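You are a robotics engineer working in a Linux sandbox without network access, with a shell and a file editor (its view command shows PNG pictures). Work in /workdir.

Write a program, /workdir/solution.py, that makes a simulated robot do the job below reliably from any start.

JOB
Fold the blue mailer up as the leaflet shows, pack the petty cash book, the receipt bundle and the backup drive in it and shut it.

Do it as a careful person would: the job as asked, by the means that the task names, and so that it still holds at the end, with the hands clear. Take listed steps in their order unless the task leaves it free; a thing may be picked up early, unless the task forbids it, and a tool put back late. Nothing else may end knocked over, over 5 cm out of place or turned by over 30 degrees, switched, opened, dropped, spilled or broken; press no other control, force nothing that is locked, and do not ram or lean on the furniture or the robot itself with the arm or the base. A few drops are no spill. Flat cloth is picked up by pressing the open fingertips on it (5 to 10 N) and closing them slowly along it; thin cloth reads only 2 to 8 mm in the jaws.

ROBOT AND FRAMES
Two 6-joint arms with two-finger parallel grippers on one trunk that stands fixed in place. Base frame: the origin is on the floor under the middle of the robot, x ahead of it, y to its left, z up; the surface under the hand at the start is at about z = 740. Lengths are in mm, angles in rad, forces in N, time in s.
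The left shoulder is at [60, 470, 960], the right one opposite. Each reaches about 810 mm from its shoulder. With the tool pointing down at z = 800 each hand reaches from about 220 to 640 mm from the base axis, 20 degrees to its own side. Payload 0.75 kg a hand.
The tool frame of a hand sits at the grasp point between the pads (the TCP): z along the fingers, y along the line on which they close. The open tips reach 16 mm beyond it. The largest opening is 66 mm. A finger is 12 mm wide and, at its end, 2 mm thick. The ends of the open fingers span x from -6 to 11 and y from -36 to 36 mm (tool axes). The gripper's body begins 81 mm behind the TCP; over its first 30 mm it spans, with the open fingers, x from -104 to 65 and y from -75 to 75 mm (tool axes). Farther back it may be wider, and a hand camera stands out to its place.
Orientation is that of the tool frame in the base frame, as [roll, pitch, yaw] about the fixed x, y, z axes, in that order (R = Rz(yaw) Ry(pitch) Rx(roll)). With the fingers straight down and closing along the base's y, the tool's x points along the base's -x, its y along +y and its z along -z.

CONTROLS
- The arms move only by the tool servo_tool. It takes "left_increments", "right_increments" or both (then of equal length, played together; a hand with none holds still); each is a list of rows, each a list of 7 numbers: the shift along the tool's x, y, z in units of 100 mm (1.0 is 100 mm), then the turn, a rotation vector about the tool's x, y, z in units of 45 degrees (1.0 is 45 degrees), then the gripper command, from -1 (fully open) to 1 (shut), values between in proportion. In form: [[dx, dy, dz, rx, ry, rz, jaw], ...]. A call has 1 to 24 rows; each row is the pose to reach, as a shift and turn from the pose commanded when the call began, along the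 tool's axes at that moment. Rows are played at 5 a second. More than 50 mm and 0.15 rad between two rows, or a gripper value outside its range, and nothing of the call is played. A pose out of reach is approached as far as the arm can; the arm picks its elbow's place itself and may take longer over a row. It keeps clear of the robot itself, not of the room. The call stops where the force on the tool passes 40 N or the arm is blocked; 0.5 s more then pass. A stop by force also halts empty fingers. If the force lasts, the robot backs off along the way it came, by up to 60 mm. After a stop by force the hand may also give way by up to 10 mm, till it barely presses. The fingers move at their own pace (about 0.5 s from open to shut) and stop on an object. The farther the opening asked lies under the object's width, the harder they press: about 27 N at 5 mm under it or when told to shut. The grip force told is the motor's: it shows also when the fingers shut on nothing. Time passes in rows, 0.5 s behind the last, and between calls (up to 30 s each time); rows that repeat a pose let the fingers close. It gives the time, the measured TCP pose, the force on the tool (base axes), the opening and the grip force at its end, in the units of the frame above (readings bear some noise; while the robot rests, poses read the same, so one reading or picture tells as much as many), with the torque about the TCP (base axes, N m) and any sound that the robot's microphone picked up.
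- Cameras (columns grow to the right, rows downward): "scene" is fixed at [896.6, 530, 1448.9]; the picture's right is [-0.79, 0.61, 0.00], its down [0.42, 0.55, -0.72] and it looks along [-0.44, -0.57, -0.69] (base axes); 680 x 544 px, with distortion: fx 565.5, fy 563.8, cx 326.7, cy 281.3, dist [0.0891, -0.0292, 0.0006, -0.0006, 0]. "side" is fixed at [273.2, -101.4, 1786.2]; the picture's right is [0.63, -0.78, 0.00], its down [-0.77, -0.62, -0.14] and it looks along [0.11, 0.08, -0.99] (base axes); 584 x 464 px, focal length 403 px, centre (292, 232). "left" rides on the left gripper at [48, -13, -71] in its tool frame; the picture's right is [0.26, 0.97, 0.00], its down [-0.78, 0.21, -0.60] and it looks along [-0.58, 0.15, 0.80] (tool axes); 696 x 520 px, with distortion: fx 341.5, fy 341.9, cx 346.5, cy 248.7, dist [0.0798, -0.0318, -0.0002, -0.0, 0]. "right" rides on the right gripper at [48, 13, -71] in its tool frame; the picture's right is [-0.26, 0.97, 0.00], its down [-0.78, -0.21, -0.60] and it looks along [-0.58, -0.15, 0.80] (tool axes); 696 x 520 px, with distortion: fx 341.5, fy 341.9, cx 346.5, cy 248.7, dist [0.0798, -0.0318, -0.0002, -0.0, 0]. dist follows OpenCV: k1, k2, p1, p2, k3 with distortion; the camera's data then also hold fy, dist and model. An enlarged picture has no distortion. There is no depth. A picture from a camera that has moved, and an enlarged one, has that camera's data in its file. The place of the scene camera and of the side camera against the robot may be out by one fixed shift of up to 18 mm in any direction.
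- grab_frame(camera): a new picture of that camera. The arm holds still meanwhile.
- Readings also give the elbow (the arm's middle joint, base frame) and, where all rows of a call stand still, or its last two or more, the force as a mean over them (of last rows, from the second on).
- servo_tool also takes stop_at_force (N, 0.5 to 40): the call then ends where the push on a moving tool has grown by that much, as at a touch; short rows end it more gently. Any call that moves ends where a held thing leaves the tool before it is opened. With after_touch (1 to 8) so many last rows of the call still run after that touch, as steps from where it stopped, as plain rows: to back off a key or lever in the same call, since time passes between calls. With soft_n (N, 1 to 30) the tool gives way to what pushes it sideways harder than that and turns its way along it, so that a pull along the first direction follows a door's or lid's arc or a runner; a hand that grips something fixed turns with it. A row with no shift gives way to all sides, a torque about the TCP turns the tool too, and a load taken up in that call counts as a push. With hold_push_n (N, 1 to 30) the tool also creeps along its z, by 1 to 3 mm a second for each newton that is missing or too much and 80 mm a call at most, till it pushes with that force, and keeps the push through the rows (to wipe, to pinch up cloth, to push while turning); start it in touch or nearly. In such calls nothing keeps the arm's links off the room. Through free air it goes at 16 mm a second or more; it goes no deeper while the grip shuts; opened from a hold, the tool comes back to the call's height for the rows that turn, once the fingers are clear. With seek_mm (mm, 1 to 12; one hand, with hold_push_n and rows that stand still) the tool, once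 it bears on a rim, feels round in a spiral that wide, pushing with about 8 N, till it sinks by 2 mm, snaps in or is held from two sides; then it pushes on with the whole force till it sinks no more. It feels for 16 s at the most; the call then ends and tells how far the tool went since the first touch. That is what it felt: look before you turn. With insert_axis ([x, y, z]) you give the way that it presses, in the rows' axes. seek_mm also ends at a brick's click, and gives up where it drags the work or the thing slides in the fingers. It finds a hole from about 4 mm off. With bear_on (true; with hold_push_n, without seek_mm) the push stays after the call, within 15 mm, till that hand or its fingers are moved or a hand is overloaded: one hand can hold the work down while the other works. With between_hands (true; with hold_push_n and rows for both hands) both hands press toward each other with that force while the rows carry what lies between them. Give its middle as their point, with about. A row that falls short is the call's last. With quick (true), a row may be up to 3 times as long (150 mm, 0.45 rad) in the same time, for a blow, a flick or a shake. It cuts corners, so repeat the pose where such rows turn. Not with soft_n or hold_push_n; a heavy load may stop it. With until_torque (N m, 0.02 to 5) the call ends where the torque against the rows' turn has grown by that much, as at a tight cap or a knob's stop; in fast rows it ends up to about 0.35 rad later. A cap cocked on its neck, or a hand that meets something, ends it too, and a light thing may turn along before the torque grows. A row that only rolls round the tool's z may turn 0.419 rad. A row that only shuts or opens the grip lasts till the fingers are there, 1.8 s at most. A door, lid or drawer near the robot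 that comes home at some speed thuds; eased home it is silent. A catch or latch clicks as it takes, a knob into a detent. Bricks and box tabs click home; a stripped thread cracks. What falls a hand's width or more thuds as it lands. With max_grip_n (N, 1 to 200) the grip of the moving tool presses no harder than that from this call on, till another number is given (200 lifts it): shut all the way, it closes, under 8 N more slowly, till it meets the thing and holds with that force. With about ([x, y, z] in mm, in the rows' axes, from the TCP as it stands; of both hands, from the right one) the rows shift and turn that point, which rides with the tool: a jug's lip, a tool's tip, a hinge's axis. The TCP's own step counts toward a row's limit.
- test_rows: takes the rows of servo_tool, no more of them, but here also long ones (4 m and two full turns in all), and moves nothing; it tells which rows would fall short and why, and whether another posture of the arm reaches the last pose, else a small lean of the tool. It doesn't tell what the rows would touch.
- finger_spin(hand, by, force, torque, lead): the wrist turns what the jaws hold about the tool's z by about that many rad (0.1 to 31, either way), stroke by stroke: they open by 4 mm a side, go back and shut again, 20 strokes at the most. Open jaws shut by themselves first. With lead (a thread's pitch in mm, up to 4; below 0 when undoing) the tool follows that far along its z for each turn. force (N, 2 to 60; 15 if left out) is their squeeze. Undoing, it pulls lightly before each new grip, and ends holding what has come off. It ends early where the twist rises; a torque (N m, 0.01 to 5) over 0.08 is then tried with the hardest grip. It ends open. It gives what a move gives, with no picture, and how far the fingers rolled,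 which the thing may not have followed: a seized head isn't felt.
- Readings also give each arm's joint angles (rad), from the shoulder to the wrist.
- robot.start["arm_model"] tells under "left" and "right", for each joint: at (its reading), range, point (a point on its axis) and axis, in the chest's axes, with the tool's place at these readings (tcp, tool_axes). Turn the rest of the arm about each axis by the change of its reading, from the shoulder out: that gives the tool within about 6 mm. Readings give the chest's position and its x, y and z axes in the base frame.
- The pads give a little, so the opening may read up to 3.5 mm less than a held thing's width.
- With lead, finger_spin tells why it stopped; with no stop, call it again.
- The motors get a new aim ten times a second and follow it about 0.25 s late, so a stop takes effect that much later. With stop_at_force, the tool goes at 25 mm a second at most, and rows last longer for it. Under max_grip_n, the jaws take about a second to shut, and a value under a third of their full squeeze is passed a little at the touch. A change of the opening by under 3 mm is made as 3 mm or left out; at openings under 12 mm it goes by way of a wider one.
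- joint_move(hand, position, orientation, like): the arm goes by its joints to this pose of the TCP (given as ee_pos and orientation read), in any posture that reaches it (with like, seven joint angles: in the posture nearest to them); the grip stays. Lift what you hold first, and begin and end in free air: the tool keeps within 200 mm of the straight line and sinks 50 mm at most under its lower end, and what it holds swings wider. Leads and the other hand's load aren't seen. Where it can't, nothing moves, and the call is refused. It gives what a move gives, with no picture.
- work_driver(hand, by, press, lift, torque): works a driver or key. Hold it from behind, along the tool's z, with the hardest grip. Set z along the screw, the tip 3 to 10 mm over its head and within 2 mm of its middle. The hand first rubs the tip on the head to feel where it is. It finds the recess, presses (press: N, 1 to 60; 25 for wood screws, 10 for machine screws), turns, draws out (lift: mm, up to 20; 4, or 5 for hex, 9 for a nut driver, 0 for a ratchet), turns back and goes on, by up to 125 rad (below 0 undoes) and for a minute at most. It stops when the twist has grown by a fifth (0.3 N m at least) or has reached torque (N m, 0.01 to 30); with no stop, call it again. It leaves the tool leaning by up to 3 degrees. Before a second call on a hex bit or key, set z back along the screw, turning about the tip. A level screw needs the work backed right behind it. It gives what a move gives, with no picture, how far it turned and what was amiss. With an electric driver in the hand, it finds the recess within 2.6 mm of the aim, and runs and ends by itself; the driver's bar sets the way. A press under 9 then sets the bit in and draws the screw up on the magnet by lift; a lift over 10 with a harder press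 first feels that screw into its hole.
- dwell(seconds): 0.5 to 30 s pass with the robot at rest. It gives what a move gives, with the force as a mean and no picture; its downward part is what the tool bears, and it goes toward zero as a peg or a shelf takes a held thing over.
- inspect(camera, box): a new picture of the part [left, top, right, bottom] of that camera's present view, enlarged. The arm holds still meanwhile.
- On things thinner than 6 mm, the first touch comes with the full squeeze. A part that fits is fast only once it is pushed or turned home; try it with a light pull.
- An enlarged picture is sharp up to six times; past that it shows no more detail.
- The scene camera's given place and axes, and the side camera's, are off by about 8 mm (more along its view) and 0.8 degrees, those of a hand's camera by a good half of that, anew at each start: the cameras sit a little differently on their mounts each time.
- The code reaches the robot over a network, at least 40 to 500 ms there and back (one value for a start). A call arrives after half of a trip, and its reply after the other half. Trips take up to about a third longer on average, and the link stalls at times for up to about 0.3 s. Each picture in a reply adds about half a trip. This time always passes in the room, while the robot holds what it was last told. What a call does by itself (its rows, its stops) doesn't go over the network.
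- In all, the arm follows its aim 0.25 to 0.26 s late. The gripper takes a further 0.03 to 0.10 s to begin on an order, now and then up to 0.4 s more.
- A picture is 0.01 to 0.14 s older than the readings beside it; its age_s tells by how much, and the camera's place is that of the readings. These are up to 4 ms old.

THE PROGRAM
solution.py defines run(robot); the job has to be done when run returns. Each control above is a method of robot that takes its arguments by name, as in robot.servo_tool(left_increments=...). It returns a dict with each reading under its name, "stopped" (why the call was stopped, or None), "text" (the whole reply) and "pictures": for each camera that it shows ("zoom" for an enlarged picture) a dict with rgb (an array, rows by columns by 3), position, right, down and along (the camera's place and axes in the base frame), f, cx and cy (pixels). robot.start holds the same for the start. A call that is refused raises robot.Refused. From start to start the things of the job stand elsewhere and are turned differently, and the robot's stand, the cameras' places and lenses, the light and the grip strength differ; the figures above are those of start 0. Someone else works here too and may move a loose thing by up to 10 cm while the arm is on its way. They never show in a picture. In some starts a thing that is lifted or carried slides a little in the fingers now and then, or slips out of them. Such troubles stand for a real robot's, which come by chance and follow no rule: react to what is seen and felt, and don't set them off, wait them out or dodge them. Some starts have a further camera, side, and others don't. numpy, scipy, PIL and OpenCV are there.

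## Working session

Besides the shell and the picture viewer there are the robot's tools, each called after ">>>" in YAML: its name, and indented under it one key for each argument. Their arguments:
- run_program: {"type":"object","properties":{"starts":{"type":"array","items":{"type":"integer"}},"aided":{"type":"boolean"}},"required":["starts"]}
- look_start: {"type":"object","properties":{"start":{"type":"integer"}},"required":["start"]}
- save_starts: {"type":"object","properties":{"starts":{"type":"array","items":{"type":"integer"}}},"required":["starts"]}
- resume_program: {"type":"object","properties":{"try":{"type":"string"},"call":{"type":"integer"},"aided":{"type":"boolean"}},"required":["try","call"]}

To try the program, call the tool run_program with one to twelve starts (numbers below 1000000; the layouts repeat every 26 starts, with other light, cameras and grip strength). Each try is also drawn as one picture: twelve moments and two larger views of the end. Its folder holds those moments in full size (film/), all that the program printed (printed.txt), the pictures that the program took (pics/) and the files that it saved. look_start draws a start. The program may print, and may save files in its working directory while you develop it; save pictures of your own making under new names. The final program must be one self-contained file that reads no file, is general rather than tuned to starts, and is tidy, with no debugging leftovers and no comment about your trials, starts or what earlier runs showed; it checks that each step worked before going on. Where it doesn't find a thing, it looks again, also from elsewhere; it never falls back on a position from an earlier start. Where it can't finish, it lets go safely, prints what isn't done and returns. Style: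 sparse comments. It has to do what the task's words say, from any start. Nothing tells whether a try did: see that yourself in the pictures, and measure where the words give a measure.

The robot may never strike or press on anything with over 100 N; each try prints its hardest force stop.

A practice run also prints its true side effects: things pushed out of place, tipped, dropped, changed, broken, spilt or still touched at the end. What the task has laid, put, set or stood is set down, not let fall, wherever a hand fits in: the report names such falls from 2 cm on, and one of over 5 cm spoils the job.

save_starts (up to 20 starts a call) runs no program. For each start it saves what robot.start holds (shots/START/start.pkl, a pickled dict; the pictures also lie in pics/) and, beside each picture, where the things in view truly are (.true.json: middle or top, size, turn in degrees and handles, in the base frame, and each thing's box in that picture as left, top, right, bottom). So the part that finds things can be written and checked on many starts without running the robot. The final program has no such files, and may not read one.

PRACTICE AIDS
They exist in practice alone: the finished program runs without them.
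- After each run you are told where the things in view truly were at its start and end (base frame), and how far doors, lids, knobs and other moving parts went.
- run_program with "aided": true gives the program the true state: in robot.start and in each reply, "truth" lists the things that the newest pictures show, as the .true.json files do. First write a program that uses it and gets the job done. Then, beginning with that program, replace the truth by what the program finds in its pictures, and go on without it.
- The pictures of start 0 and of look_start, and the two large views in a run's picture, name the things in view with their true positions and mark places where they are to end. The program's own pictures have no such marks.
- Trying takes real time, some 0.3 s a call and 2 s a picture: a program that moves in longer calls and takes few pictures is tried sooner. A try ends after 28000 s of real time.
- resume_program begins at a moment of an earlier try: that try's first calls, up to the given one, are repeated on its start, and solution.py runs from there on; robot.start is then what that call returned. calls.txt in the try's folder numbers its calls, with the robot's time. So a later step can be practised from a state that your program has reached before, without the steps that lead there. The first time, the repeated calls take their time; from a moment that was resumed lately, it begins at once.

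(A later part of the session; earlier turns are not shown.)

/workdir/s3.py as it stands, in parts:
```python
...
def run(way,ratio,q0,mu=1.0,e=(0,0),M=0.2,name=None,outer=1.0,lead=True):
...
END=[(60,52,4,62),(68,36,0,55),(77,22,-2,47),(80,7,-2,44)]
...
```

```bash
cd /workdir; cat src/a_core.py src/b_box.py src/e_rig.py src/z_run.py
```

```text
"""Folds a roll-end mailer with two arms, packs three things into it and shuts it."""
import re
from contextlib import suppress
from functools import cached_property

import cv2
import numpy as np
from scipy.optimize import least_squares
from scipy.spatial.transform import Rotation

HANDS = ('left', 'right')
SIDE = {'left': 1, 'right': -1}
HAND = {1: 'left', -1: 'right'}
X, Y, Z = np.eye(3)


class Failed(Exception):
    pass


def vec(*a):
    return np.array(a, float)


def unit(v):
    return np.asarray(v, float) / np.linalg.norm(v)


def cosd(a):
    return np.cos(np.radians(a))


def sind(a):
    return np.sin(np.radians(a))


def wrap(a, period=360.0):
    return (a + period / 2) % period - period / 2


def rot(w):
    return cv2.Rodrigues(np.asarray(w, float))[0]


def turn(axis, degrees):
    return rot(np.asarray(axis, float) * np.radians(degrees))


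def rotvec(R):
    return Rotation.from_matrix(R).as_rotvec()


def frame(R=None, p=(0, 0, 0)):
    T = np.eye(4)
    if R is not None:
        T[:3, :3] = R
    T[:3, 3] = p
    return T


def inv(T):
    return frame(T[:3, :3].T, -T[:3, :3].T @ T[:3, 3])


def apply(T, P):
    return np.asarray(P, float) @ T[:3, :3].T + T[:3, 3]


def shift(T, d):
    return frame(None, d) @ T


def nudge(x):
    """Small rigid motion from a shift in mm and a rotation vector in degrees."""
    return frame(rot(np.radians(x[3:6])), x[:3])


def blend(A, B, t):
    return frame(A[:3, :3] @ rot(t * rotvec(A[:3, :3].T @ B[:3, :3])), A[:3, 3] + t * (B[:3, 3] - A[:3, 3]))


# ---------------------------------------------------------------- arm kinematics

UPPER, FORE, WRIST = np.hypot(59.55, 300), 300.0, 199.8
BEND = np.arctan2(59.55, 300)
FLANGE = np.array([[0, 0, 1.0], [0, 1, 0], [-1, 0, 0]])
Q_LOW = vec(-3.054, -1.815, 0.035, -3.054, -1.832, -3.054)
Q_HIGH = vec(3.054, 1.221, 3.106, 3.054, 2.199, 3.054)


def joint_signs(s):
    return vec(-s, 1, 1, -s, 1, -s)


def links(s, q):
    """Frames of the six joints and of the tool, for joint angles in right-handed signs."""
    T = frame(rot(Z * q[0]), (60, 470 * s, 960))
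    out = [T]
    for axis, angle, shift in ((Y, q[1], (0, 0, 0)), (Y, q[2] - np.pi / 2, (59.55, 0, 300)), (X, q[3], (200, 0, 0)),
                               (Y, q[4], (100, 0, 0)), (X, q[5], (0, 0, 0))):
        T = T @ frame(rot(axis * angle), shift)
        out.append(T)
    return out + [T @ frame(FLANGE, (WRIST, 0, 0))]


def solve_arm(s, T, near=None):
    """Joint angles for a tool pose (nearest to `near`), or None where the arm is too short."""
    w = T[:3, 3] - WRIST * T[:3, 2] - vec(60, 470 * s, 960)
    r, d = np.hypot(w[0], w[1]), np.linalg.norm(w)
    if d > UPPER + FORE - 1 or d < 80:
        return None
    shoulder = np.pi / 2 - np.arctan2(w[2], r) - np.arccos((UPPER ** 2 + d * d - FORE ** 2) / (2 * UPPER * d)) - BEND
    elbow = np.pi - np.arccos((UPPER ** 2 + FORE ** 2 - d * d) / (2 * UPPER * FORE)) + BEND
    waist = np.arctan2(w[1], w[0])
    M = (rot(Z * waist) @ rot(Y * (shoulder + elbow - np.pi / 2))).T @ T[:3, :3] @ FLANGE.T
    options = []
    for k in (1, -1):
        options.append(vec(waist, shoulder, elbow, np.arctan2(k * M[1, 0], -k * M[2, 0]),
                           k * np.arccos(np.clip(M[0, 0], -1, 1)), np.arctan2(k * M[0, 1], k * M[0, 2])))
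    if near is None:
        return options[0]
    for q in options:
        q[3::2] = near[3::2] + wrap(q[3::2] - near[3::2], 2 * np.pi)
    return min(options, key=lambda q: np.abs(q - near).sum())


def in_range(q, margin=0.03):
    return q is not None and bool(np.all(q > Q_LOW + margin) and np.all(q < Q_HIGH - margin))


def attitude(heading, tilt, spin):
    """Tool axes: turned by `spin` about the vertical, then the fingers swung by `tilt` from down toward `heading`."""
    return turn(vec(sind(heading), -cosd(heading), 0), tilt) @ turn(Z, spin) @ np.diag([-1.0, 1, -1])


def jacobian(s, q, point=None):
    """How the tool moves (mm at `point`, rad) with each joint."""
    F = links(s, q)
    point = F[-1][:3, 3] if point is None else point
    axes = [T[:3, k] for T, k in zip(F, (2, 1, 1, 0, 1, 0))]
    return np.array([np.r_[np.cross(a, point - T[:3, 3]), a] for a, T in zip(axes, F)]).T


# ---------------------------------------------------------------- the mailer

TABLE, CARD = 740.0, 2.8
HALF_U, HALF_V, HEIGHT, LID = 66.5, 108.3, 68.8, 130.2


def arc(centre, radius, a0, a1, n=5):
    return [(centre[0] + radius * cosd(a), centre[1] + radius * sind(a)) for a in np.linspace(a0, a1, n)]


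def mirrored(half):
    return half + [(u, -v) for u, v in half[::-1] if v]


def build_panels():
    """name: (parent, point on the crease, crease axis, outline) on the flat blank; u runs to the lid, v to the left."""
    panels = {
        'floor': (None, None, None, mirrored([(66.5, 108.3), (-66.5, 108.3)])),
        'front': ('floor', (-66.5, 0), Y, mirrored([(-66.5, 105.3), (-135.2, 105.3)] + arc((-135.2, 0), 10.5, 90, 0))),
        'back': ('floor', (66.5, 0), -Y, mirrored([(135.3, 105.3), (66.5, 105.3)])),
        'lid': ('back', (135.3, 0), -Y, mirrored([(265.5, 97.3), (135.3, 97.3)])),
        'tuck': ('lid', (265.5, 0), -Y, mirrored(arc((307.5, 73), 19.5, 0, 90) + [(265.5, 92.5)])),
    }
    ear = [(133.5, 105.3), (130.8, 143), (118, 167.5), (73, 167.5), (70, 164.5), (70, 105.3)]
    wing = [(258.5, 97.3), (236, 157.5), (192.5, 157.5), (177.3, 148.5), (163.7, 138.8), (150.5, 126.5), (141.3, 112.5),
            (138, 97.3)]
    for s, k in ((1, 'L'), (-1, 'R')):
        for name, parent, crease, outline in (
                ('earB', 'back', 105, ear), ('earF', 'front', 105, [(-u, v) for u, v in ear]), ('wing', 'lid', 97, wing),
                ('outer', 'floor', 108.3, [(67.7, 108.3), (67.7, 177.5), (-67.7, 177.5), (-67.7, 108.3)]),
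                ('top', 'outer' + k, 177.3, [(63.6, 177.5), (63.6, 184.2), (-63.6, 184.2), (-63.6, 177.5)]),
                ('inner', 'top' + k, 184.2, [(63.6, 184.2), (60.7, 251.5), (-60.7, 251.5), (-63.6, 184.2)])):
            panels[name + k] = (parent, (0, s * crease), s * X, [(u, s * v) for u, v in outline])
    for name, (parent, point, axis, outline) in panels.items():
        outline = np.array(outline, float)
        if cv2.contourArea(outline.astype(np.float32), True) < 0:
            outline = outline[::-1]
        panels[name] = (parent, None if point is None else vec(*point, 0), axis, outline)
    return panels


PANELS = build_panels()
CREASES = [name for name in PANELS if name != 'floor']


def panel_frames(pose, angles):
    """Where each panel's flat coordinates lie in the base frame; z = 0 is the middle of the card."""
    out = {'floor': pose}
    for name in CREASES:
        parent, point, axis, _ = PANELS[name]
        R = turn(axis, angles.get(name, 0.0))
        out[name] = out[parent] @ frame(R, point - R @ point)
    return out


def on_table(x, y, yaw):
    return frame(turn(Z, yaw), (x, y, TABLE + CARD / 2))


def inside(outline, P):
    a, b = outline, np.roll(outline, -1, 0)
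    u, v = P[:, :1], P[:, 1:2]
    spans = (a[:, 1] > v) != (b[:, 1] > v)
    cross = a[:, 0] + (v - a[:, 1]) * (b[:, 0] - a[:, 0]) / np.where(b[:, 1] == a[:, 1], 1, b[:, 1] - a[:, 1])
    return (spans & (u < cross)).sum(1) % 2 == 1


def rim_samples(outline, step):
    """Points along an outline, with their outward normals."""
    points, normals = [], []
    for a, b in zip(outline, np.roll(outline, -1, 0)):
        length = np.linalg.norm(b - a)
        n = max(1, int(round(length / step)))
        points += [a + (b - a) * (i + 0.5) / n for i in range(n)]
        normals += [vec(b[1] - a[1], a[0] - b[0]) / length] * n
    return np.pad(points, ((0, 0), (0, 1))), np.pad(normals, ((0, 0), (0, 1)))


def on_blank(P):
    return np.any([inside(p[3], P) for p in PANELS.values()], 0)


def blank_rim():
    points, normals = map(np.vstack, zip(*[rim_samples(p[3], 5) for p in PANELS.values()]))
    free = ~on_blank(points + 2 * normals) & ~on_blank(points + 5 * normals)
    return points[free], normals[free]


RIM, RIM_NORMALS = blank_rim()


# ---------------------------------------------------------------- moving

OPEN, SHUT = -1.0, 1.0
STIFFNESS = vec(170, 330, 230, 65, 100, 10) * 1000


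def slack(s, q):
    """How far each joint sags under its command, and how far friction holds it back (rad)."""
    reach = np.linalg.norm(apply(links(s, q)[-1], (0, 0, -130))[:2] - (60, 470 * s)) / 100 - 4
    return (np.radians([0, 1.2 + 0.32 * reach, 0.27, 0, 0.05, 0]),
            np.radians([0.15, 1.05 + 0.12 * reach, 0.4, 0.15, 0.22, 0.16]))


def jaw_for(width):
    return float(np.clip(1 - width / 33, -1, 1))


class Rig:
    """The two arms. Poses are true tool poses; joint offsets and friction are made up for on the way to the motors."""

    def __init__(self, robot):
        self.robot = robot
        self.now = robot.start
        self.error = {h: np.zeros(12) for h in HANDS}
        self.fixed = {c: View(p) for c, p in robot.start['pictures'].items() if c in ('scene', 'side')}
        self.jaw = {h: OPEN for h in HANDS}
        self.adrift = set(HANDS)  # hands whose commanded pose is known only roughly: at the start and after a stop
        self.clicks = 0
        self.aim, self.goal, self.lean, self.bias, self.load = {}, {}, {}, {}, {}
        for h in HANDS:
            self.sync(h)

    def call(self, control, **arguments):
        try:
            self.now = getattr(self.robot, control)(**arguments)
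        except self.robot.Refused as refusal:
            self.goal = {h: self.pose(h) for h in HANDS}
            raise Failed(f'the robot refused: {refusal}') from None
        self.clicks += ''.join(re.findall(r'heard:.*', self.now['text'])).count('click')

    def sync(self, h):
        self.aim[h], self.goal[h] = self.reading(h), self.pose(h)
        self.lean[h], self.bias[h], self.load[h] = np.zeros(6), np.zeros(6), np.zeros(3)

    def command(self, h, q):
        sag, friction = slack(SIDE[h], q)
        q = q + self.lean[h] * friction - sag + self.bias[h] + self.load[h] @ jacobian(SIDE[h], q)[:3] / STIFFNESS
        return links(SIDE[h], q - np.radians(self.error[h][:6]))[-1]

    def jump(self, h, T):
        """Goes by the joints; afterwards the commanded pose is known exactly."""
        q = self.solve(h, T, None)
        aim = self.command(h, q)
        self.call('joint_move', hand=h, position=aim[:3, 3].tolist(),
                  orientation=Rotation.from_matrix(aim[:3, :3]).as_euler('xyz').tolist(),
                  like=np.insert(q * joint_signs(SIDE[h]), 2, 0).tolist())
        if self.now['stopped']:
            self.halt(self.now['stopped'])
        self.aim[h], self.goal[h] = aim, T
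        self.adrift.discard(h)

    def halt(self, why):
        self.adrift = set(HANDS)
        for h in HANDS:
            self.sync(h)
        raise Failed(why)

    def reading(self, h):
        return frame(Rotation.from_euler('xyz', self.now[h + '_orientation']).as_matrix(), self.now[h + '_ee_pos'])

    def motors(self, h, T=None):
        q = np.delete(self.now[h + '_joint angles'], 2) * joint_signs(SIDE[h])
        exact = solve_arm(SIDE[h], self.reading(h) if T is None else T, q)
        return exact if exact is not None and np.abs(exact - q).max() < 0.02 else q

    def joints(self, h):
        return self.motors(h) + np.radians(self.error[h][:6])

    def pose(self, h):
        return links(SIDE[h], self.joints(h))[-1]

    def force(self, h):
        return np.array(self.now[h + '_force'], float)

    def width(self, h):
        return self.now[h + '_gripper_width']

    def send(self, paths, **options):
        """Plays motor poses, {hand: [(pose, jaw), ...]}; goes on where card has only slipped from between the pads."""
        slips = 0
        while any(paths.values()):
            rows = {}
            for h, path in paths.items():
                steps = [(inv(self.aim[h]) @ T, jaw) for T, jaw in path[:24]]
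                rows[h + '_increments'] = [[*(D[:3, 3] / 100).tolist(), *(rotvec(D[:3, :3]) / (np.pi / 4)).tolist(), jaw]
                                           for D, jaw in steps]
            self.call('servo_tool', **rows, **options)
            for h, path in paths.items():
                self.aim[h], self.jaw[h] = path[:24][-1]
            stop = self.now['stopped'] or 'out of reach' in self.now['text'] and 'a pose was out of reach'
            if not stop:
                paths = {h: path[24:] for h, path in paths.items()}
                continue
            self.adrift, slips = set(HANDS), slips + 1
            slipped = re.search(r'row (\d+).*held thing left', stop)
            if not slipped or slips > 8:
                self.halt(stop)
            rest = {h: path[int(slipped.group(1)):] or path[-1:] for h, path in paths.items()}
            count = max(map(len, rest.values()))
            rest = {h: rest.get(h) or [(self.aim[h], self.jaw[h])] * count for h in HANDS}
            self.aim = {h: self.reading(h) for h in HANDS}
            paths = self.spread(rest)

    def plan(self, paths, step, by_joints=False):
        """Joint angles and jaw values, row by row, on the way through the given poses."""
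        state = {h: (self.goal[h], self.jaw[h], solve_arm(SIDE[h], self.goal[h], self.joints(h))) for h in paths}
        rows = {h: [] for h in paths}
        for i in range(max(map(len, paths.values()))):
            ends, count = {}, 1
            for h, path in paths.items():
                point = path[min(i, len(path) - 1)]
                T, jaw = point if isinstance(point, tuple) else (point, state[h][1])
                ends[h] = (T, jaw, self.solve(h, T, None if by_joints else state[h][2]))
                D = inv(state[h][0]) @ T
                count = max(count, np.linalg.norm(apply(D, TIP) - TIP) / step,
                            np.linalg.norm(rotvec(D[:3, :3])) / min(0.125, step / 120),
                            np.abs(ends[h][2] - state[h][2]).max() / 0.15 * by_joints)
            count = int(np.ceil(count))
            for h, (T, jaw, end) in ends.items():
                A, before, begin = state[h]
                q = begin
                for t in np.arange(1, count + 1) / count:
                    q = begin + t * (end - begin) if by_joints else self.solve(h, blend(A, T, t), q)
                    rows[h].append((q, float(before + t * (jaw - before))))
                state[h] = (T, jaw, q)
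        return rows

    def reaches(self, h, T):
        q = solve_arm(SIDE[h], T)
        return q is not None and in_range(q - np.radians(self.error[h][:6]), 0.04)

    def solve(self, h, T, near):
        q = solve_arm(SIDE[h], T, near)
        if q is None or not in_range(q - np.radians(self.error[h][:6]), 0.015):
            raise Failed(f'the {h} arm cannot reach {np.round(T[:3, 3])}')
        return q

    def drive(self, rows, **options):
        """Plays planned rows, with each motor led by its friction in the way it is to turn."""
        paths = {}
        for h, path in rows.items():
            at, paths[h] = solve_arm(SIDE[h], self.goal[h], self.joints(h)), []
            for q, jaw in path:
                self.lean[h] = np.clip(self.lean[h] + (q - at) / 0.002, -1, 1)
                self.bias[h] = self.bias[h] * np.exp(-np.abs(q - at).max() / 0.3)
                paths[h].append((self.command(h, q), jaw))
                at = q
            self.goal[h] = links(SIDE[h], at)[-1]
        self.send(self.spread(paths), **options)

    def spread(self, paths):
        """Puts rows in between wherever a step is longer than the robot takes."""
        out, before = {h: [] for h in paths}, dict(self.aim)
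        for row in zip(*paths.values()):
            steps = [inv(before[h]) @ T for h, (T, _) in zip(paths, row)]
            n = 1 + int(max(max(np.linalg.norm(D[:3, 3]) / 49, np.linalg.norm(rotvec(D[:3, :3])) / 0.145) for D in steps))
            for h, (T, jaw) in zip(paths, row):
                out[h] += [(blend(before[h], T, (i + 1) / n), jaw) for i in range(n)]
                before[h] = T
        return out

    def move(self, paths, step=30.0, **options):
        """Straight pieces through poses, {hand: [pose or (pose, jaw), ...]}; the hands keep in step."""
        self.drive(self.plan(paths, step), **options)

    def go(self, h, *path, **options):
        self.move({h: list(path)}, **options)

    def swing(self, paths):
        """Like move, but by the joints: for free air."""
        for h in self.adrift & set(paths):
            self.jump(h, self.goal[h])
        self.drive(self.plan(paths, 40.0, by_joints=True))

    def grip(self, h, jaw, force=200):
        self.send({h: [(self.aim[h], jaw)]}, max_grip_n=force)

    def wait(self, seconds):
        self.call('dwell', seconds=seconds)

    def tip(self, h):
        return apply(self.pose(h), TIP)

    def miss(self, h):
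        return self.tip(h) - apply(self.goal[h], TIP)

    def settle(self, *hands, within=1.0, tries=4):
        """Creeps up on the goal joint by joint: a joint that fell short is asked for that much more."""
        for _ in range(tries):
            paths = {}
            for h in hands:
                if np.linalg.norm(self.miss(h)) > within:
                    s, q = SIDE[h], self.joints(h)
                    goal = solve_arm(s, self.goal[h], q)
                    lag = goal - q
                    far = np.abs(lag) * np.linalg.norm(jacobian(s, q)[:3], axis=0) > 0.4 * within
                    self.bias[h] = np.clip(self.bias[h] + far * lag * np.where(lag * self.lean[h] > 0, 1, 0.5), -0.012, 0.012)
                    self.lean[h] = np.where(far, np.sign(lag), self.lean[h])
                    paths[h] = [(self.command(h, goal), self.jaw[h])]
            if not paths:
                break
            self.send(self.spread(paths))

    def press(self, loads, rows=3):
        """Changes, over some rows, the force that each hand is to bear on its work where it stands."""
        paths = {}
        for h, load in loads.items():
            q, paths[h] = solve_arm(SIDE[h], self.goal[h], self.joints(h)), []
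            for self.load[h] in np.linspace(self.load[h], load, rows + 1)[1:]:
                paths[h].append((self.command(h, q), self.jaw[h]))
        self.send(self.spread(paths))

    def relax(self, *hands, lift=0.3):
        """Takes the load off hands that press down, too little for the joints' friction to let them rise."""
        paths = {}
        for h in hands:
            q = self.joints(h)
            rise = np.linalg.lstsq(jacobian(SIDE[h], q), vec(0, 0, 1, 0, 0, 0), rcond=1e-6)[0]
            self.goal[h], self.bias[h], self.load[h] = self.pose(h), np.zeros(6), np.zeros(3)
            self.lean[h] = lift * np.clip(rise / 0.001, -1, 1)
            paths[h] = [(self.command(h, q), self.jaw[h])]
        self.send(self.spread(paths))

    def view(self, camera, picture):
        view = View(picture)
        if camera in HANDS:
            view.motors = self.motors(camera, view.pose @ inv(MOUNT[SIDE[camera]]))
            view.pose = camera_pose(SIDE[camera], view.motors, self.error[camera])
        else:
            view.pose = self.fixed[camera].pose
        hulls = []
        for h in HANDS:
            hulls += arm_hulls(SIDE[h], self.joints(h), self.width(h))[:2 if h == camera else None]
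        hide(view, hulls, 6 if camera in HANDS else 2)
        return view

    def look(self, camera):
        return self.view(camera, self.robot.grab_frame(camera=camera)['pictures'][camera])

    def zoom(self, camera, points):
        """An enlarged picture of the points from a fixed camera."""
        whole = self.fixed[camera]
        px = whole.project(points)
        half = whole.size * min(np.max(np.ptp(px, axis=0) / whole.size), 1) / 2
        middle = np.clip((px.min(0) + px.max(0)) / 2, half, whole.size - half)
        box = np.r_[middle - half, middle + half].round().astype(int).tolist()
        return self.view(camera, self.robot.inspect(camera=camera, box=box)['pictures']['zoom'])


def run(robot):
    job = Job(robot)
    steps = job.steps()
    for n, (_, step) in enumerate(steps):
        try:
            step()
        except Failed as trouble:
            job.back_off()
            print(f'Stopped: {trouble}. Not done: ' + ', '.join(what for what, _ in steps[n:]) + '.')
            return
    print('The mailer is folded, packed and shut.')
```

```bash
cd /workdir; cat sim3.py s3.py s4.py cl.py; cat devjob.py e21.py mk.sh
```

```text
import os; os.environ['OPENBLAS_NUM_THREADS']='1'
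from sim2d import *
CARM=np.array([[1.2,-0.57],[-0.57,1.15]]); KARM=np.linalg.inv(CARM); TY=np.radians(15); HARD=0.04
class Soft(Chain):
    h=np.zeros(2); fmax=0
    def step(s,old,new,dt):
        nf=len(old); old,new=[p+s.h for p in old]+s.static,[p+s.h for p in new]+s.static; C=s.contacts(s.q,old); rows=[]; n_=len(s.q); SC=30.
        for i,j,p,n,d in C:
            A=np.linalg.lstsq(np.c_[old[j],np.ones(len(old[j]))],new[j],rcond=None)[0]; v=np.r_[p,1]@A-p
            J=np.c_[s.jac(s.q,i,p),-np.eye(2)*SC*(j<nf)]; t=np.array([-n[1],n[0]]); rows.append((d+n@v,-n@J,-t@v,t@J,s.mu if j<nf else 0.45))
        x=np.zeros(n_+2); K=30.
        if rows: d0,Jn,t0,Jt,mu=[np.array([r[k] for r in rows]) for k in range(5)]
        else: d0=t0=mu=np.zeros(0); Jn=Jt=np.zeros((0,len(x)))
        N=K*np.maximum(np.array([c[4] for c in C]),0) if C else d0; damp=s.k*0.02/dt; hd=0.08/dt
        for it in range(5):
            for nt in range(12):
                e=s.q+x[:n_]-s.rest; d=np.maximum(d0+Jn@x,0); t=t0+Jt@x; r=np.sqrt(t*t+4e-4); hh=np.maximum(s.q+x[:n_]-s.hi,0); w=s.h+x[n_:]*SC
                g=np.r_[s.k*((1-HARD)*np.clip(e,-TY,TY)+HARD*e)+damp*x[:n_]+1e5*hh,SC*(KARM@w+hd*SC*x[n_:])]+K*d@Jn+(mu*N*t/r)@Jt
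                H=np.zeros((n_+2,n_+2)); H[:n_,:n_]=np.diag(s.k*(HARD+(1-HARD)*(np.abs(e)<TY))+damp+1e5*(s.q+x[:n_]>s.hi-0.003)); H[n_:,n_:]=SC*SC*(KARM+hd*np.eye(2))
                H+=K*(Jn.T*(d0+Jn@x>-0.03))@Jn+(Jt.T*(mu*N/r))@Jt
                dx=-np.linalg.solve(H,g); x=x+dx*min(1,0.02/(np.abs(dx).max()+1e-12))
                if np.abs(dx).max()<2e-5: break
            N=0.5*N+0.5*K*np.maximum(d0+Jn@x,0)
        x=x*min(1,0.04/(np.abs(x).max()+1e-9)); s.q=s.q+x[:n_]; s.h=s.h+x[n_:]*SC; s.N=np.linalg.norm(KARM@s.h); s.fmax=max(s.fmax,s.N)
        up=np.minimum(0.58*s.q,s.q-TY)
        s.rest+=dt/2.5*np.maximum(up-s.rest,0)
def make0(e):
    def make(p):
        t=np.radians(p[2]); return hand(p[:2]+e+p[3]*np.array([np.cos(t),-np.sin(t)]),-90-p[2],p[3])
    return make
def draw(ch,polys,x0=30):
    im=np.full((300,400,3),255,np.uint8); D=lambda P:(np.c_[P[:,0]-x0,145-P[:,1]]*2*8).round().astype(np.int32)
    for P in [p+ch.h for p in polys]+ch.static: cv2.fillPoly(im,[D(P)],(90,90,90),cv2.LINE_AA,3)
    for P in ch.rects(ch.q): cv2.fillPoly(im,[D(P)],(200,80,0),cv2.LINE_AA,3)
    return im
def trial(way,ratio,q0,mu=1.0,e=(0,0),M=0.2,name=None,lead=True):
    k=M/TY
    ch=Soft((108.3,1.4),0,[69,6.9,67.3],[k,k*ratio**.5,k/ratio**.5],q0,mu,hi=[90.5,99,175],static=[[(0,0),(400,0),(400,-30),(0,-30)],[(103.3,5),(106.1,5),(106.1,68.5),(103.3,68.5)]])
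    if not lead: ch.rest=np.radians([q0[0],q0[1],q0[2]])
    r=ch.rects(ch.q)[2]; ev,ez=(r[1]+r[2])/2
    W=np.array(([(ev+16,max(ez-18,5),48,0),(ev,max(ez-18,5),48,0)] if lead and ev>225 else [])+list(way),float); make=make0(np.array(e,float)); ims=[]
    for a,b in zip(W,W[1:]):
        n=int(max(np.abs(b-a).max()*1.3/0.6,8)); dt=0.6/32
        for i in range(n): ch.step(make(a+(b-a)*i/n),make(a+(b-a)*(i+1)/n),dt)
        if name: print(b,np.degrees(ch.q).round(),'lag',ch.h.round(),'F',round(ch.N,1)); ims.append(draw(ch,make(b)))
    if name:
        while len(ims)%5: ims.append(ims[0]*0)
        cv2.imwrite(name,np.vstack([np.hstack(ims[i:i+5]) for i in range(0,len(ims),5)]))
    return np.degrees(ch.q).round().astype(int),round(ch.fmax)
OLD=[(222,37,48,0),(197,63,48,0),(169,86,48,0),(140,100,44,20),(112,103,38,52),(88,99,34,64),(68,86,24,64),(58,68,12,64),(60,52,4,62)]
if __name__=='__main__':
    import time; t=time.time()
    trial(OLD,1.2,(0,5,24),name='tmp/m.png'); print(time.time()-t)
    for r in (1.0,1.1,1.2,1.3,1.4): print(r,trial(OLD,r,(0,5,24)))
from sim3 import *
import sys
def run(way,ratio,q0,mu=1.0,e=(0,0),M=0.2,name=None,outer=1.0,lead=True):
    k=M/TY
    ch=Soft((108.3,1.4),0,[69,6.9,67.3],[k*outer,k*ratio**.5,k/ratio**.5],q0,mu,hi=[90.5,99,175],static=[[(0,0),(400,0),(400,-30),(0,-30)],[(103.3,5),(106.1,5),(106.1,68.5),(103.3,68.5)]])
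    r=ch.rects(ch.q)[2]; ev,ez=(r[1]+r[2])/2
    W=([(ev+16,max(ez-18,5),48,0),(ev,max(ez-18,5),48,0)] if lead and ev>225 else [])+list(way); make=make0(np.array(e,float)); ims=[]; a=np.array(W[0],float); held=None
    for b in W[1:]:
        if np.isscalar(b):
            for i in range(20): ch.step(make(a),make(a),b/20)
            held=np.degrees(ch.q).round().astype(int); b=a
        else:
            b=np.array(b,float); n=int(max(np.abs(b-a).max()*1.3/0.6,8)); dt=0.6/32
            for i in range(n): ch.step(make(a+(b-a)*i/n),make(a+(b-a)*(i+1)/n),dt)
        a=b
        if name: print(b,np.degrees(ch.q).round(),'lag',ch.h.round(),'F',round(ch.N,1)); ims.append(draw(ch,make(b)))
    if name:
        while len(ims)%5: ims.append(ims[0]*0)
        cv2.imwrite(name,np.vstack([np.hstack(ims[i:i+5]) for i in range(0,len(ims),5)]))
    return held,np.degrees(ch.q).round().astype(int),round(ch.fmax)
END=[(60,52,4,62),(68,36,0,55),(77,22,-2,47),(80,7,-2,44)]
if __name__=='__main__':
    W=[(222,37,48,0),(197,52,48,0),(172,60,48,0),(148,70,46,0),(124,80,44,0),(104,84,40,14),(93,78,34,26),(92,64,26,30),(96,52,22,26),4,(80,62,16,44),(62,58,10,60)]+END
    print(run(W,1.3,(0,5,24),name='tmp/m.png'))
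from s3 import *
P1=[(222,37,48,0),(197,63,48,0),(169,88,48,0),(135,106,48,0),(100,110,48,0),(76,102,48,0),3,(110,114,48,0),(150,106,48,0),(190,80,48,0)]
P2=[(178,40,50,0),(150,42,50,0),(128,54,50,0),(110,62,50,0),(108,78,50,18),(98,84,48,28),(88,81,42,34),(88,68,32,32),(92,56,26,28),4,(80,62,16,44),(62,58,10,60)]
if __name__=='__main__':
    print(run(P1+P2+END,1.3,(0,5,24),name='tmp/m.png'))
from dry import *
def plate3(o,st=5):
    g=np.stack(np.meshgrid(np.arange(o[:,0].min(),o[:,0].max(),st),np.arange(o[:,1].min(),o[:,1].max(),st)),-1).reshape(-1,2)
    g=g[inside(o,g)]; return np.vstack([np.c_[g,np.zeros(len(g))],rim_samples(o,3)[0]])
PL3={n:plate3(p[3]) for n,p in PANELS.items()}
def J(place=WORK_PLACE):
    j=Dry(Fake()); j.place=vec(*place); return j
def clear(j,s,T,w,angles,lim=10,skip=()):
    """clearances of hand s at pose T to panels, table, beam, joints"""
    q=solve_arm(s,T); out={}
    if q is None: return {'reach':-99}
    m=np.degrees(np.minimum(q-Q_LOW,Q_HIGH-q))
    if m.min()<10: out[f'j{m.argmin()}']=round(m.min())
    if np.degrees(q[4])<14: out['sing']=round(np.degrees(q[4]))
    F=panel_frames(on_table(*j.place),angles)
    for nm,H in zip(NAMES,arm_hulls(s,q,w)):
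        if nm in('upper','fore'): continue
        lo=H[H[:,2]<885]
        if len(lo) and lo[:,0].min()-195<lim: out[nm+'-BEAM']=round(lo[:,0].min()-195)
        if H[:,2].min()-TABLE<lim: out[nm+'-TABLE']=round(H[:,2].min()-TABLE)
        e=EQ(H)
        for p in PANELS:
            if p in skip: continue
            d=(apply(F[p],PL3[p])@e[:,:3].T+e[:,3]).max(1).min()-1.4
            if d<lim: out[f'{nm}-{p}']=round(d)
    return out
def hh(s,T,w,T2,w2,lim=18):
    A,B=arm_hulls(s,solve_arm(s,T),w),arm_hulls(-s,solve_arm(-s,T2),w2); out={}
    for na,a in zip(NAMES,A):
        for nb,b in zip(NAMES,B):
            if 'upper' not in(na,nb) and (d:=gap(a,b))<lim: out[f'HH{na}-{nb}']=round(d)
    return out
def fmt(d): return ' '.join(f'{k}={v}' for k,v in d.items())


import json, traceback, time
LOCALS=json.load(open('/workdir/locals.json'))
class DevJob(Job):
    gauge=np.zeros(3); helped=0; heard=0
    def fresh(s,since):
        return {k:t for k,t in s.rig.robot.truth.items() if t['n']>=since}
    def true_state(s,since):
        spy=s.rig.robot; tr=s.fresh(since); ang=dict(s.angles); ang.update({spy.NAMES[k]:t['now'] for k,t in tr.items() if 'now' in t})
        if 'blue mailer' not in spy.truth: return s.place,ang,[]
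        b=spy.truth['blue mailer']; p0=vec(*b['centre'][:2],wrap(b['yaw']+90)); A,B=[np.zeros(2)],[p0[:2]]
        F=panel_frames(np.eye(4),ang)
        for k,t in tr.items():
            if k in spy.NAMES and PANELS[spy.NAMES[k]][0]=='floor': A.append(apply(F[spy.NAMES[k]],(*LOCALS[k+':pivot'],0))[:2]); B.append(t['pivot'][:2])
            elif k in spy.NAMES and abs(ang[spy.NAMES[k]])<3 and abs(ang[PANELS[spy.NAMES[k]][0]])<3 and k[-4:] in('wall',' top'): A.append(apply(F[spy.NAMES[k]],(*LOCALS[k+':centre'],0))[:2]); B.append(t['centre'][:2])
        A,B=np.array(A),np.array(B,float)
        x=least_squares(lambda x:np.r_[(A@turn(Z,x[2])[:2,:2].T+x[:2]-B).ravel(),x[2]-p0[2]],p0).x
        return x,ang,[spy.NAMES[k] for k in tr if k in spy.NAMES]
    def say(s,tag,place,ang,hands=(),known=(),extra=''):
        rig=s.rig; spy=rig.robot; b=spy.truth.get('blue mailer',{})
        o=f"{rig.now['time']:.0f} {tag} [{place[0]:.0f} {place[1]:.0f} {place[2]:.1f}]"+(f" TILT{b['tilt']}" if b.get('tilt') else '')+' '
        last=s.__dict__.setdefault('said',dict.fromkeys(CREASES,0)); new={k:v for k,v in ang.items() if abs(v-last[k])>2.5 and k in known}
        o+=' '.join(f'{k}={v:.0f}' for k,v in new.items()); last.update(new)
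        for h in hands: o+=f" |{h[0]} p{apply(inv(s.ground()),rig.tip(h)).round().astype(int)} m{rig.miss(h).round().astype(int)} F{rig.force(h).round().astype(int)} w{rig.width(h):.0f}"
        for l in spy.log[min(s.heard,len(spy.log)):]:
            for t in re.findall('heard:.*',l[2]['text']): o+=' ~'+t[:60]
            if l[2].get('stopped'): o+=' ^'+l[2]['stopped'][11:70]
        s.heard=len(spy.log); s.log(o+extra)
    def log(s,o):
        with open('trace.txt','a') as f: print(o,file=f)
    def snap(s,tag,kind,act):
        rig=s.rig; spy=rig.robot; n=len(spy.log); before=(s.place.copy(),dict(s.angles)); doubts=dict(s.doubts); out=err=None
        try: out=act()
        except Failed as e: err=e
        place,ang,known=s.true_state(n+spy.base)
        spy.obs.append(dict(kind=kind,tag=tag,calls=(n,len(spy.log)),place=place,angles=dict(ang),known=known,gauge=s.gauge,believed=before,doubts=doubts,locked=set(s.locked),
            found=(s.place.copy(),dict(s.angles)),error=dict(rig.error),fixed={c:v.pose for c,v in rig.fixed.items()},goal=dict(rig.goal),truth=s.fresh(n+spy.base),items=dict(s.items)))
        return place,ang,known,out,err,sum(l[0] in('grab_frame','inspect') for l in spy.log[n:])
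    def observe(s):
        place,ang,known,_,err,pics=s.snap('obs','observe',lambda:Job.observe(s)); x=f' #{len(s.rig.robot.obs)-1}'+(f' pics{pics}' if pics>4 else '')
        if known:
            e={k:s.angles[k]-ang[k] for k in known if k not in s.locked}
            for k in 'LR':
                if 'inner'+k in e and 'top'+k in e: e['inner'+k]+=e['top'+k]
                else: e.pop('inner'+k,0)
                e.pop('top'+k,0)
            d=s.place-place-s.gauge
            x+=''.join(f' e.{k}{v:+.0f}' for k,v in e.items() if abs(v)>(2.4 if k in('front','back','lid') else 4))
            if np.any(np.abs(d)>(2.5,2.5,0.8)): x+=f' e.place{d.round(1)}'
            gross=[k for k,v in e.items() if abs(v)>12 and not(k[:4]in('wing','tuck') and ang['lid']>60)]
            if err or gross or np.any(np.abs(d)>(8,8,3)):
                x+=f' VISERR {err or ""}'; s.helped+=1; s.place=place+s.gauge; s.angles.update({k:ang[k] for k in known if k not in s.locked}); s.doubts={}; err=None
        else: place,ang,known=s.place,s.angles,CREASES
        s.say('obs',place,ang,(),known,x)
        if err: raise err
    def note(s,tag,*hands):
        place,ang,known,*_=s.snap(tag,'note',s.views); s.say('  '+tag,place,ang,hands,known,f' #{len(s.rig.robot.obs)-1}')
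    def item_errors(s,names):
        tr=s.rig.robot.truth
        return ' '.join(f"{k[0]}{np.round(s.items[k]).astype(int) if k in s.items else None}"+(f"e{np.round([*(s.items[k][:2]-s.gauge[:2]-tr[k]['centre'][:2]),wrap(s.items[k][2]-tr[k]['yaw']-90,180)]).astype(int)} z{tr[k]['centre'][2]:.0f} t{tr[k]['tilt']}" if k in s.items and k in tr else '') for k in names)
    def locate(s,names):
        *_,missing,err,pics=s.snap('items','items',lambda:Job.locate(s,names))
        s.log(f"{s.rig.now['time']:.0f} items #{len(s.rig.robot.obs)-1} pics{pics} {s.item_errors(names)} {missing or ''}")
        if err: raise err
        tr=s.rig.robot.truth
        for k in names:
            if k in tr and (k in missing or np.abs(s.items[k][:2]-tr[k]['centre'][:2]).max()>25) and tr[k]['centre'][2]<750:
                s.log('VISERR '+k); s.helped+=1; s.items[k]=vec(*tr[k]['centre'][:2],tr[k]['yaw']+90)+s.gauge; missing=[m for m in missing if m!=k]
        return missing
    def take(s,name,side):
        try: return Job.take(s,name,side)
        finally: s.log('    took '+s.item_errors([name]))
    def clear_table(s):
        rig=s.rig
        if s.noside: rig.fixed.pop('side',None)
        place,*_=s.snap('cal','note',s.views); s.gauge=s.place-place; s.log(f"{rig.now['time']:.0f} cal {s.place} gauge {s.gauge} cams {list(rig.fixed)} of {list(rig.robot.start['pictures'])}"); s.mark('cal')
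        Job.clear_table(s)
    def see_to(s,what,done,action,settings):
        def act(x):
            s.log(f'> {what} {x}')
            try: action(x)
            except Failed as e:
                s.log(f"TROUBLE {what} {str(e)[:150]} {' '.join(f'{f.name}:{f.lineno}' for f in traceback.extract_tb(e.__traceback__)[1:4])}"); s.note('trouble',*HANDS); s.troubles=getattr(s,'troubles',0)+1
                if s.troubles>6: raise TimeoutError('too many troubles')
                raise
            if s.rig.now['time']>s.limit: raise TimeoutError('too long')
        Job.see_to(s,what,done,act,settings)
    def mark(s,name):
        spy=s.rig.robot; n=len(spy.log)-1+spy.base
        d={k:v for k,v in s.rig.__dict__.items() if k not in('robot','now','fixed')}
        fx={c:{k:(a if k not in('rgb','blue','hidden','signs') else None) for k,a in v.__dict__.items()} for c,v in s.rig.fixed.items()}
        pickle.dump((n,d,fx,{k:v for k,v in s.__dict__.items() if k!='rig'},spy.truth),open(f'ck_{name}.pkl','wb')); s.log(f'MARK {name} call {n}')
    @classmethod
    def resume(cls,spy,path):
        n,d,fx,j,tr=pickle.load(open('/workdir/runs/'+path,'rb')); spy.base=n; spy.truth={**tr,**spy.truth}
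        rig=Rig.__new__(Rig); rig.__dict__.update(d); rig.robot=spy; rig.now=spy.start if 'left_ee_pos' in spy.start else spy.dwell(seconds=0.5); rig.fixed={}
        for c,v in fx.items(): rig.fixed[c]=View.__new__(View); rig.fixed[c].__dict__.update(v)
        job=cls.__new__(cls); job.__dict__.update(j); job.heard=0; job.rig=rig; return job
    limit=1400; noside=False
    def play(s,first=0,last=9):
        for i,(name,step) in list(enumerate(s.steps()))[first:last+1]:
            s.log(f'== {i} {name}')
            try: step()
            except Exception as e:
                tb=[f'{f.name}:{f.lineno}' for f in traceback.extract_tb(e.__traceback__)][1:]
                o=f"FAIL {name} t={s.rig.now['time']:.0f} {type(e).__name__} {str(e)[:200]} {' '.join(tb[-5:])}"; s.log(o); print(o)
                s.note('failed',*HANDS); s.back_off(); return
            s.mark(str(i))
        o=f"DONE t={s.rig.now['time']:.0f} helped {s.helped}"; s.log(o); print(o)
def experiment(robot):
    job=DevJob(robot); job.noside=int(robot.start['left_ee_pos'][0]*10)%3==0; job.play()
#!/bin/bash
cat src/[a-y]_*.py "$@" devtail.py > solution.py; python3 -m py_compile solution.py
```

```bash
cd /workdir; cat sim2d.py | head -60; cat > s5.py <<'E'
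from s3 import *
P1=[(222,37,48,0),(197,63,48,0),(169,88,48,0),(135,106,48,0),(100,110,48,0),(76,102,48,0),3,(110,114,48,0),(150,106,48,0),(190,80,48,0)]
P2=[(178,45,50,0),(150,50,50,0),(130,62,50,0),(116,70,50,0),(114,90,48,20),(102,96,46,32),(90,92,42,36),(86,78,34,36),(88,62,26,32),4,(80,62,16,44),(62,58,10,60)]
if __name__=='__main__':
    print(run(P1+P2+END,1.3,(0,5,24),name='tmp/m.png'))
E
time python3 s5.py
```

```text
import numpy as np, cv2
from scipy.optimize import minimize
R2=lambda a:np.array([[np.cos(a),-np.sin(a)],[np.sin(a),np.cos(a)]])
def ccw(P):
    P=np.array(P,float); return P if cv2.contourArea(P.astype(np.float32),True)>0 else P[::-1]
def depth(poly,P):
    e=np.roll(poly,-1,0)-poly; n=np.c_[e[:,1],-e[:,0]]; n/=np.linalg.norm(n,axis=1)[:,None]
    d=P@n.T-(n*poly).sum(1); i=d.argmax(1); return -d[np.arange(len(P)),i],n[i]
class Chain:
    def __init__(s,origin,a0,lengths,k,q,mu,hi=None,static=()):
        s.o,s.a0,s.L,s.k,s.mu=np.array(origin,float),np.radians(a0),lengths,np.array(k)*1000.,mu
        s.q=np.radians(q); s.rest=s.q.copy(); s.hi=np.radians(hi if hi is not None else [999]*len(q)); s.static=[ccw(p) for p in static]; s.F=np.zeros(2)
    def rects(s,q):
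        p,a,out=s.o,s.a0,[]
        for L,x in zip(s.L,q):
            a=a+x; R=R2(a); out.append(np.array([[0,-1.4],[L,-1.4],[L,1.4],[0,1.4]])@R.T+p); p=p+R[:,0]*L
        return out
    def contacts(s,q,polys):
        C=[]
        for i,r in enumerate(s.rects(q)):
            for j,P in enumerate(polys):
                d,n=depth(P,r)
                C+=[(i,j,r[m],n[m],d[m]) for m in np.flatnonzero(d>-1.0)]
                d,n=depth(r,P)
                C+=[(i,j,P[m],-n[m],d[m]) for m in np.flatnonzero(d>-1.0)]
        return C
    def jac(s,q,i,p):
        J=np.zeros((2,len(q)))
        for m,r in enumerate(s.rects(q)[:i+1]):
            d=p-(r[0]+r[3])/2; J[:,m]=(-d[1],d[0])
        return J
    def step(s,old,new,dt):
        old,new=old+s.static,new+s.static; C=s.contacts(s.q,old); rows=[]
        for i,j,p,n,d in C:
            A=np.linalg.lstsq(np.c_[old[j],np.ones(len(old[j]))],new[j],rcond=None)[0]; v=np.r_[p,1]@A-p
            J=s.jac(s.q,i,p); t=np.array([-n[1],n[0]]); rows.append((d+n@v,-n@J,-t@v,t@J,s.mu if j<len(old)-len(s.static) else 0.4,n,t,j))
        x=np.zeros(len(s.q)); K=15.
        if rows: d0,Jn,t0,Jt,mu=[np.array([r[k] for r in rows]) for k in range(5)]
        else: d0=t0=mu=np.zeros(0); Jn=Jt=np.zeros((0,len(x)))
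        N=K*np.maximum(np.array([c[4] for c in C]),0) if C else d0; damp=s.k*0.03/dt
        for it in range(6):
            def f(x):
                e=s.q+x-s.rest; d=np.maximum(d0+Jn@x,0); t=t0+Jt@x; r=np.sqrt(t*t+1e-4); h=np.maximum(s.q+x-s.hi,0)
                return (0.5*(s.k*e*e+damp*x*x+5e4*h*h).sum()+0.5*K*d@d+(mu*N*r).sum(), s.k*e+damp*x+5e4*h+K*d@Jn+(mu*N*t/r)@Jt)
            x=minimize(f,x,jac=True,method='BFGS',options={'gtol':1e-2,'maxiter':40}).x; N=0.5*N+0.5*K*np.maximum(d0+Jn@x,0)
        x=x*min(1,0.03/(np.abs(x).max()+1e-9)); s.q=s.q+x; s.N=N.sum()
        th=np.radians(11); up=np.minimum(0.6*s.q,s.q-th*0.9); dn=s.q+th
        s.rest+=dt/2.5*(np.maximum(up-s.rest,0)-np.maximum(s.rest-dn,0))
def hand(tip,axis,gap,kind='y'):
    """tip = inner corner of the finger on the right of `axis`... both fingers and the rail"""
    z=np.array([np.cos(np.radians(axis)),np.sin(np.radians(axis))]); y=np.array([-z[1],z[0]]); c=np.array(tip)-y*gap/2
    T=lambda P:ccw([c+y*a+z*b for a,b in P]); g=gap/2
    if kind=='x': return [T([(-5.3,0),(5.3,0),(30,-60),(25,-91),(-25,-91),(-30,-60)])]
    F=[(g,0),(g+2,0),(g+20,-36),(g+22,-60),(g+22,-91),(g+3.5,-91),(g+2.5,-36)]
    return [T(F),T([(-a,b) for a,b in F]),T([(-75,-92),(75,-92),(75,-113),(-75,-113)])]
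def play(ch,way,make,x0,speed=20,name='tmp/m.png',log=True):
    ims=[]; way=np.array(way,float)
    for a,b in zip(way,way[1:]):
        n=int(max(np.abs(b-a).max()*1.3/0.5,8)); dt=0.5/speed
        for i in range(n): ch.step(make(a+(b-a)*i/n),make(a+(b-a)*(i+1)/n),dt)
[243.03564971  16.62906207  48.           0.        ] [ 0.  5. 24.] lag [0. 0.] F 0.0
[222.  37.  48.   0.] [ 0. 13. 35.] lag [ 4. -0.] F 4.4
[197.  63.  48.   0.] [12. 17. 40.] lag [ 4. -1.] F 4.2
[169.  88.  48.   0.] [31. 17. 44.] lag [ 4. -0.] F 4.1
[135. 106.  48.   0.] [55. 16. 38.] lag [2. 1.] F 3.8
[100. 110.  48.   0.] [76. 14. 36.] lag [1. 2.] F 3.0
[ 76. 102.  48.   0.] [89. 15. 37.] lag [-1.  3.] F 3.8
[ 76. 102.  48.   0.] [89. 15. 37.] lag [-1.  4.] F 3.7
[110. 114.  48.   0.] [73. 11. 32.] lag [ 2. -0.] F 1.7
[150. 106.  48.   0.] [54. 10. 30.] lag [1. 0.] F 1.8
[190.  80.  48.   0.] [46.  5. 25.] lag [ 0. -0.] F 0.0
[178.  45.  50.   0.] [46.  5. 25.] lag [ 0. -0.] F 0.0
[150.  50.  50.   0.] [53.  5. 25.] lag [ 2. -0.] F 2.0
[130.  62.  50.   0.] [69.  5. 25.] lag [ 4. -3.] F 3.1
[116.  70.  50.   0.] [81.  5. 25.] lag [ 5. -5.] F 4.3
[114.  90.  48.  20.] [80.  8. 27.] lag [ 4. -3.] F 2.8
[102.  96.  46.  32.] [85.  8. 28.] lag [ 3. -2.] F 2.4
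[90. 92. 42. 36.] [91. 12. 32.] lag [ 4. -0.] F 3.8
[86. 78. 34. 36.] [91. 23. 45.] lag [1. 7.] F 9.5
[88. 62. 26. 32.] [91. 35. 67.] lag [-3. 11.] F 10.3
[88. 62. 26. 32.] [91. 39. 64.] lag [-4. 10.] F 9.8
[80. 62. 16. 44.] [91. 52. 52.] lag [1. 8.] F 11.0
[62. 58. 10. 60.] [91. 47. 61.] lag [0. 5.] F 6.4
[60. 52.  4. 62.] [91. 44. 70.] lag [-0.  5.] F 5.8
[68. 36.  0. 55.] [91. 41. 92.] lag [-3.  6.] F 5.4
[77. 22. -2. 47.] [ 88.  38. 110.] lag [-4.  6.] F 5.1
[80.  7. -2. 44.] [ 89.  38. 114.] lag [-4.  6.] F 4.9
(array([91, 39, 64]), array([ 89,  38, 114]), 11)
real	0m2.871s
user	0m2.793s
sys	0m0.056s
```

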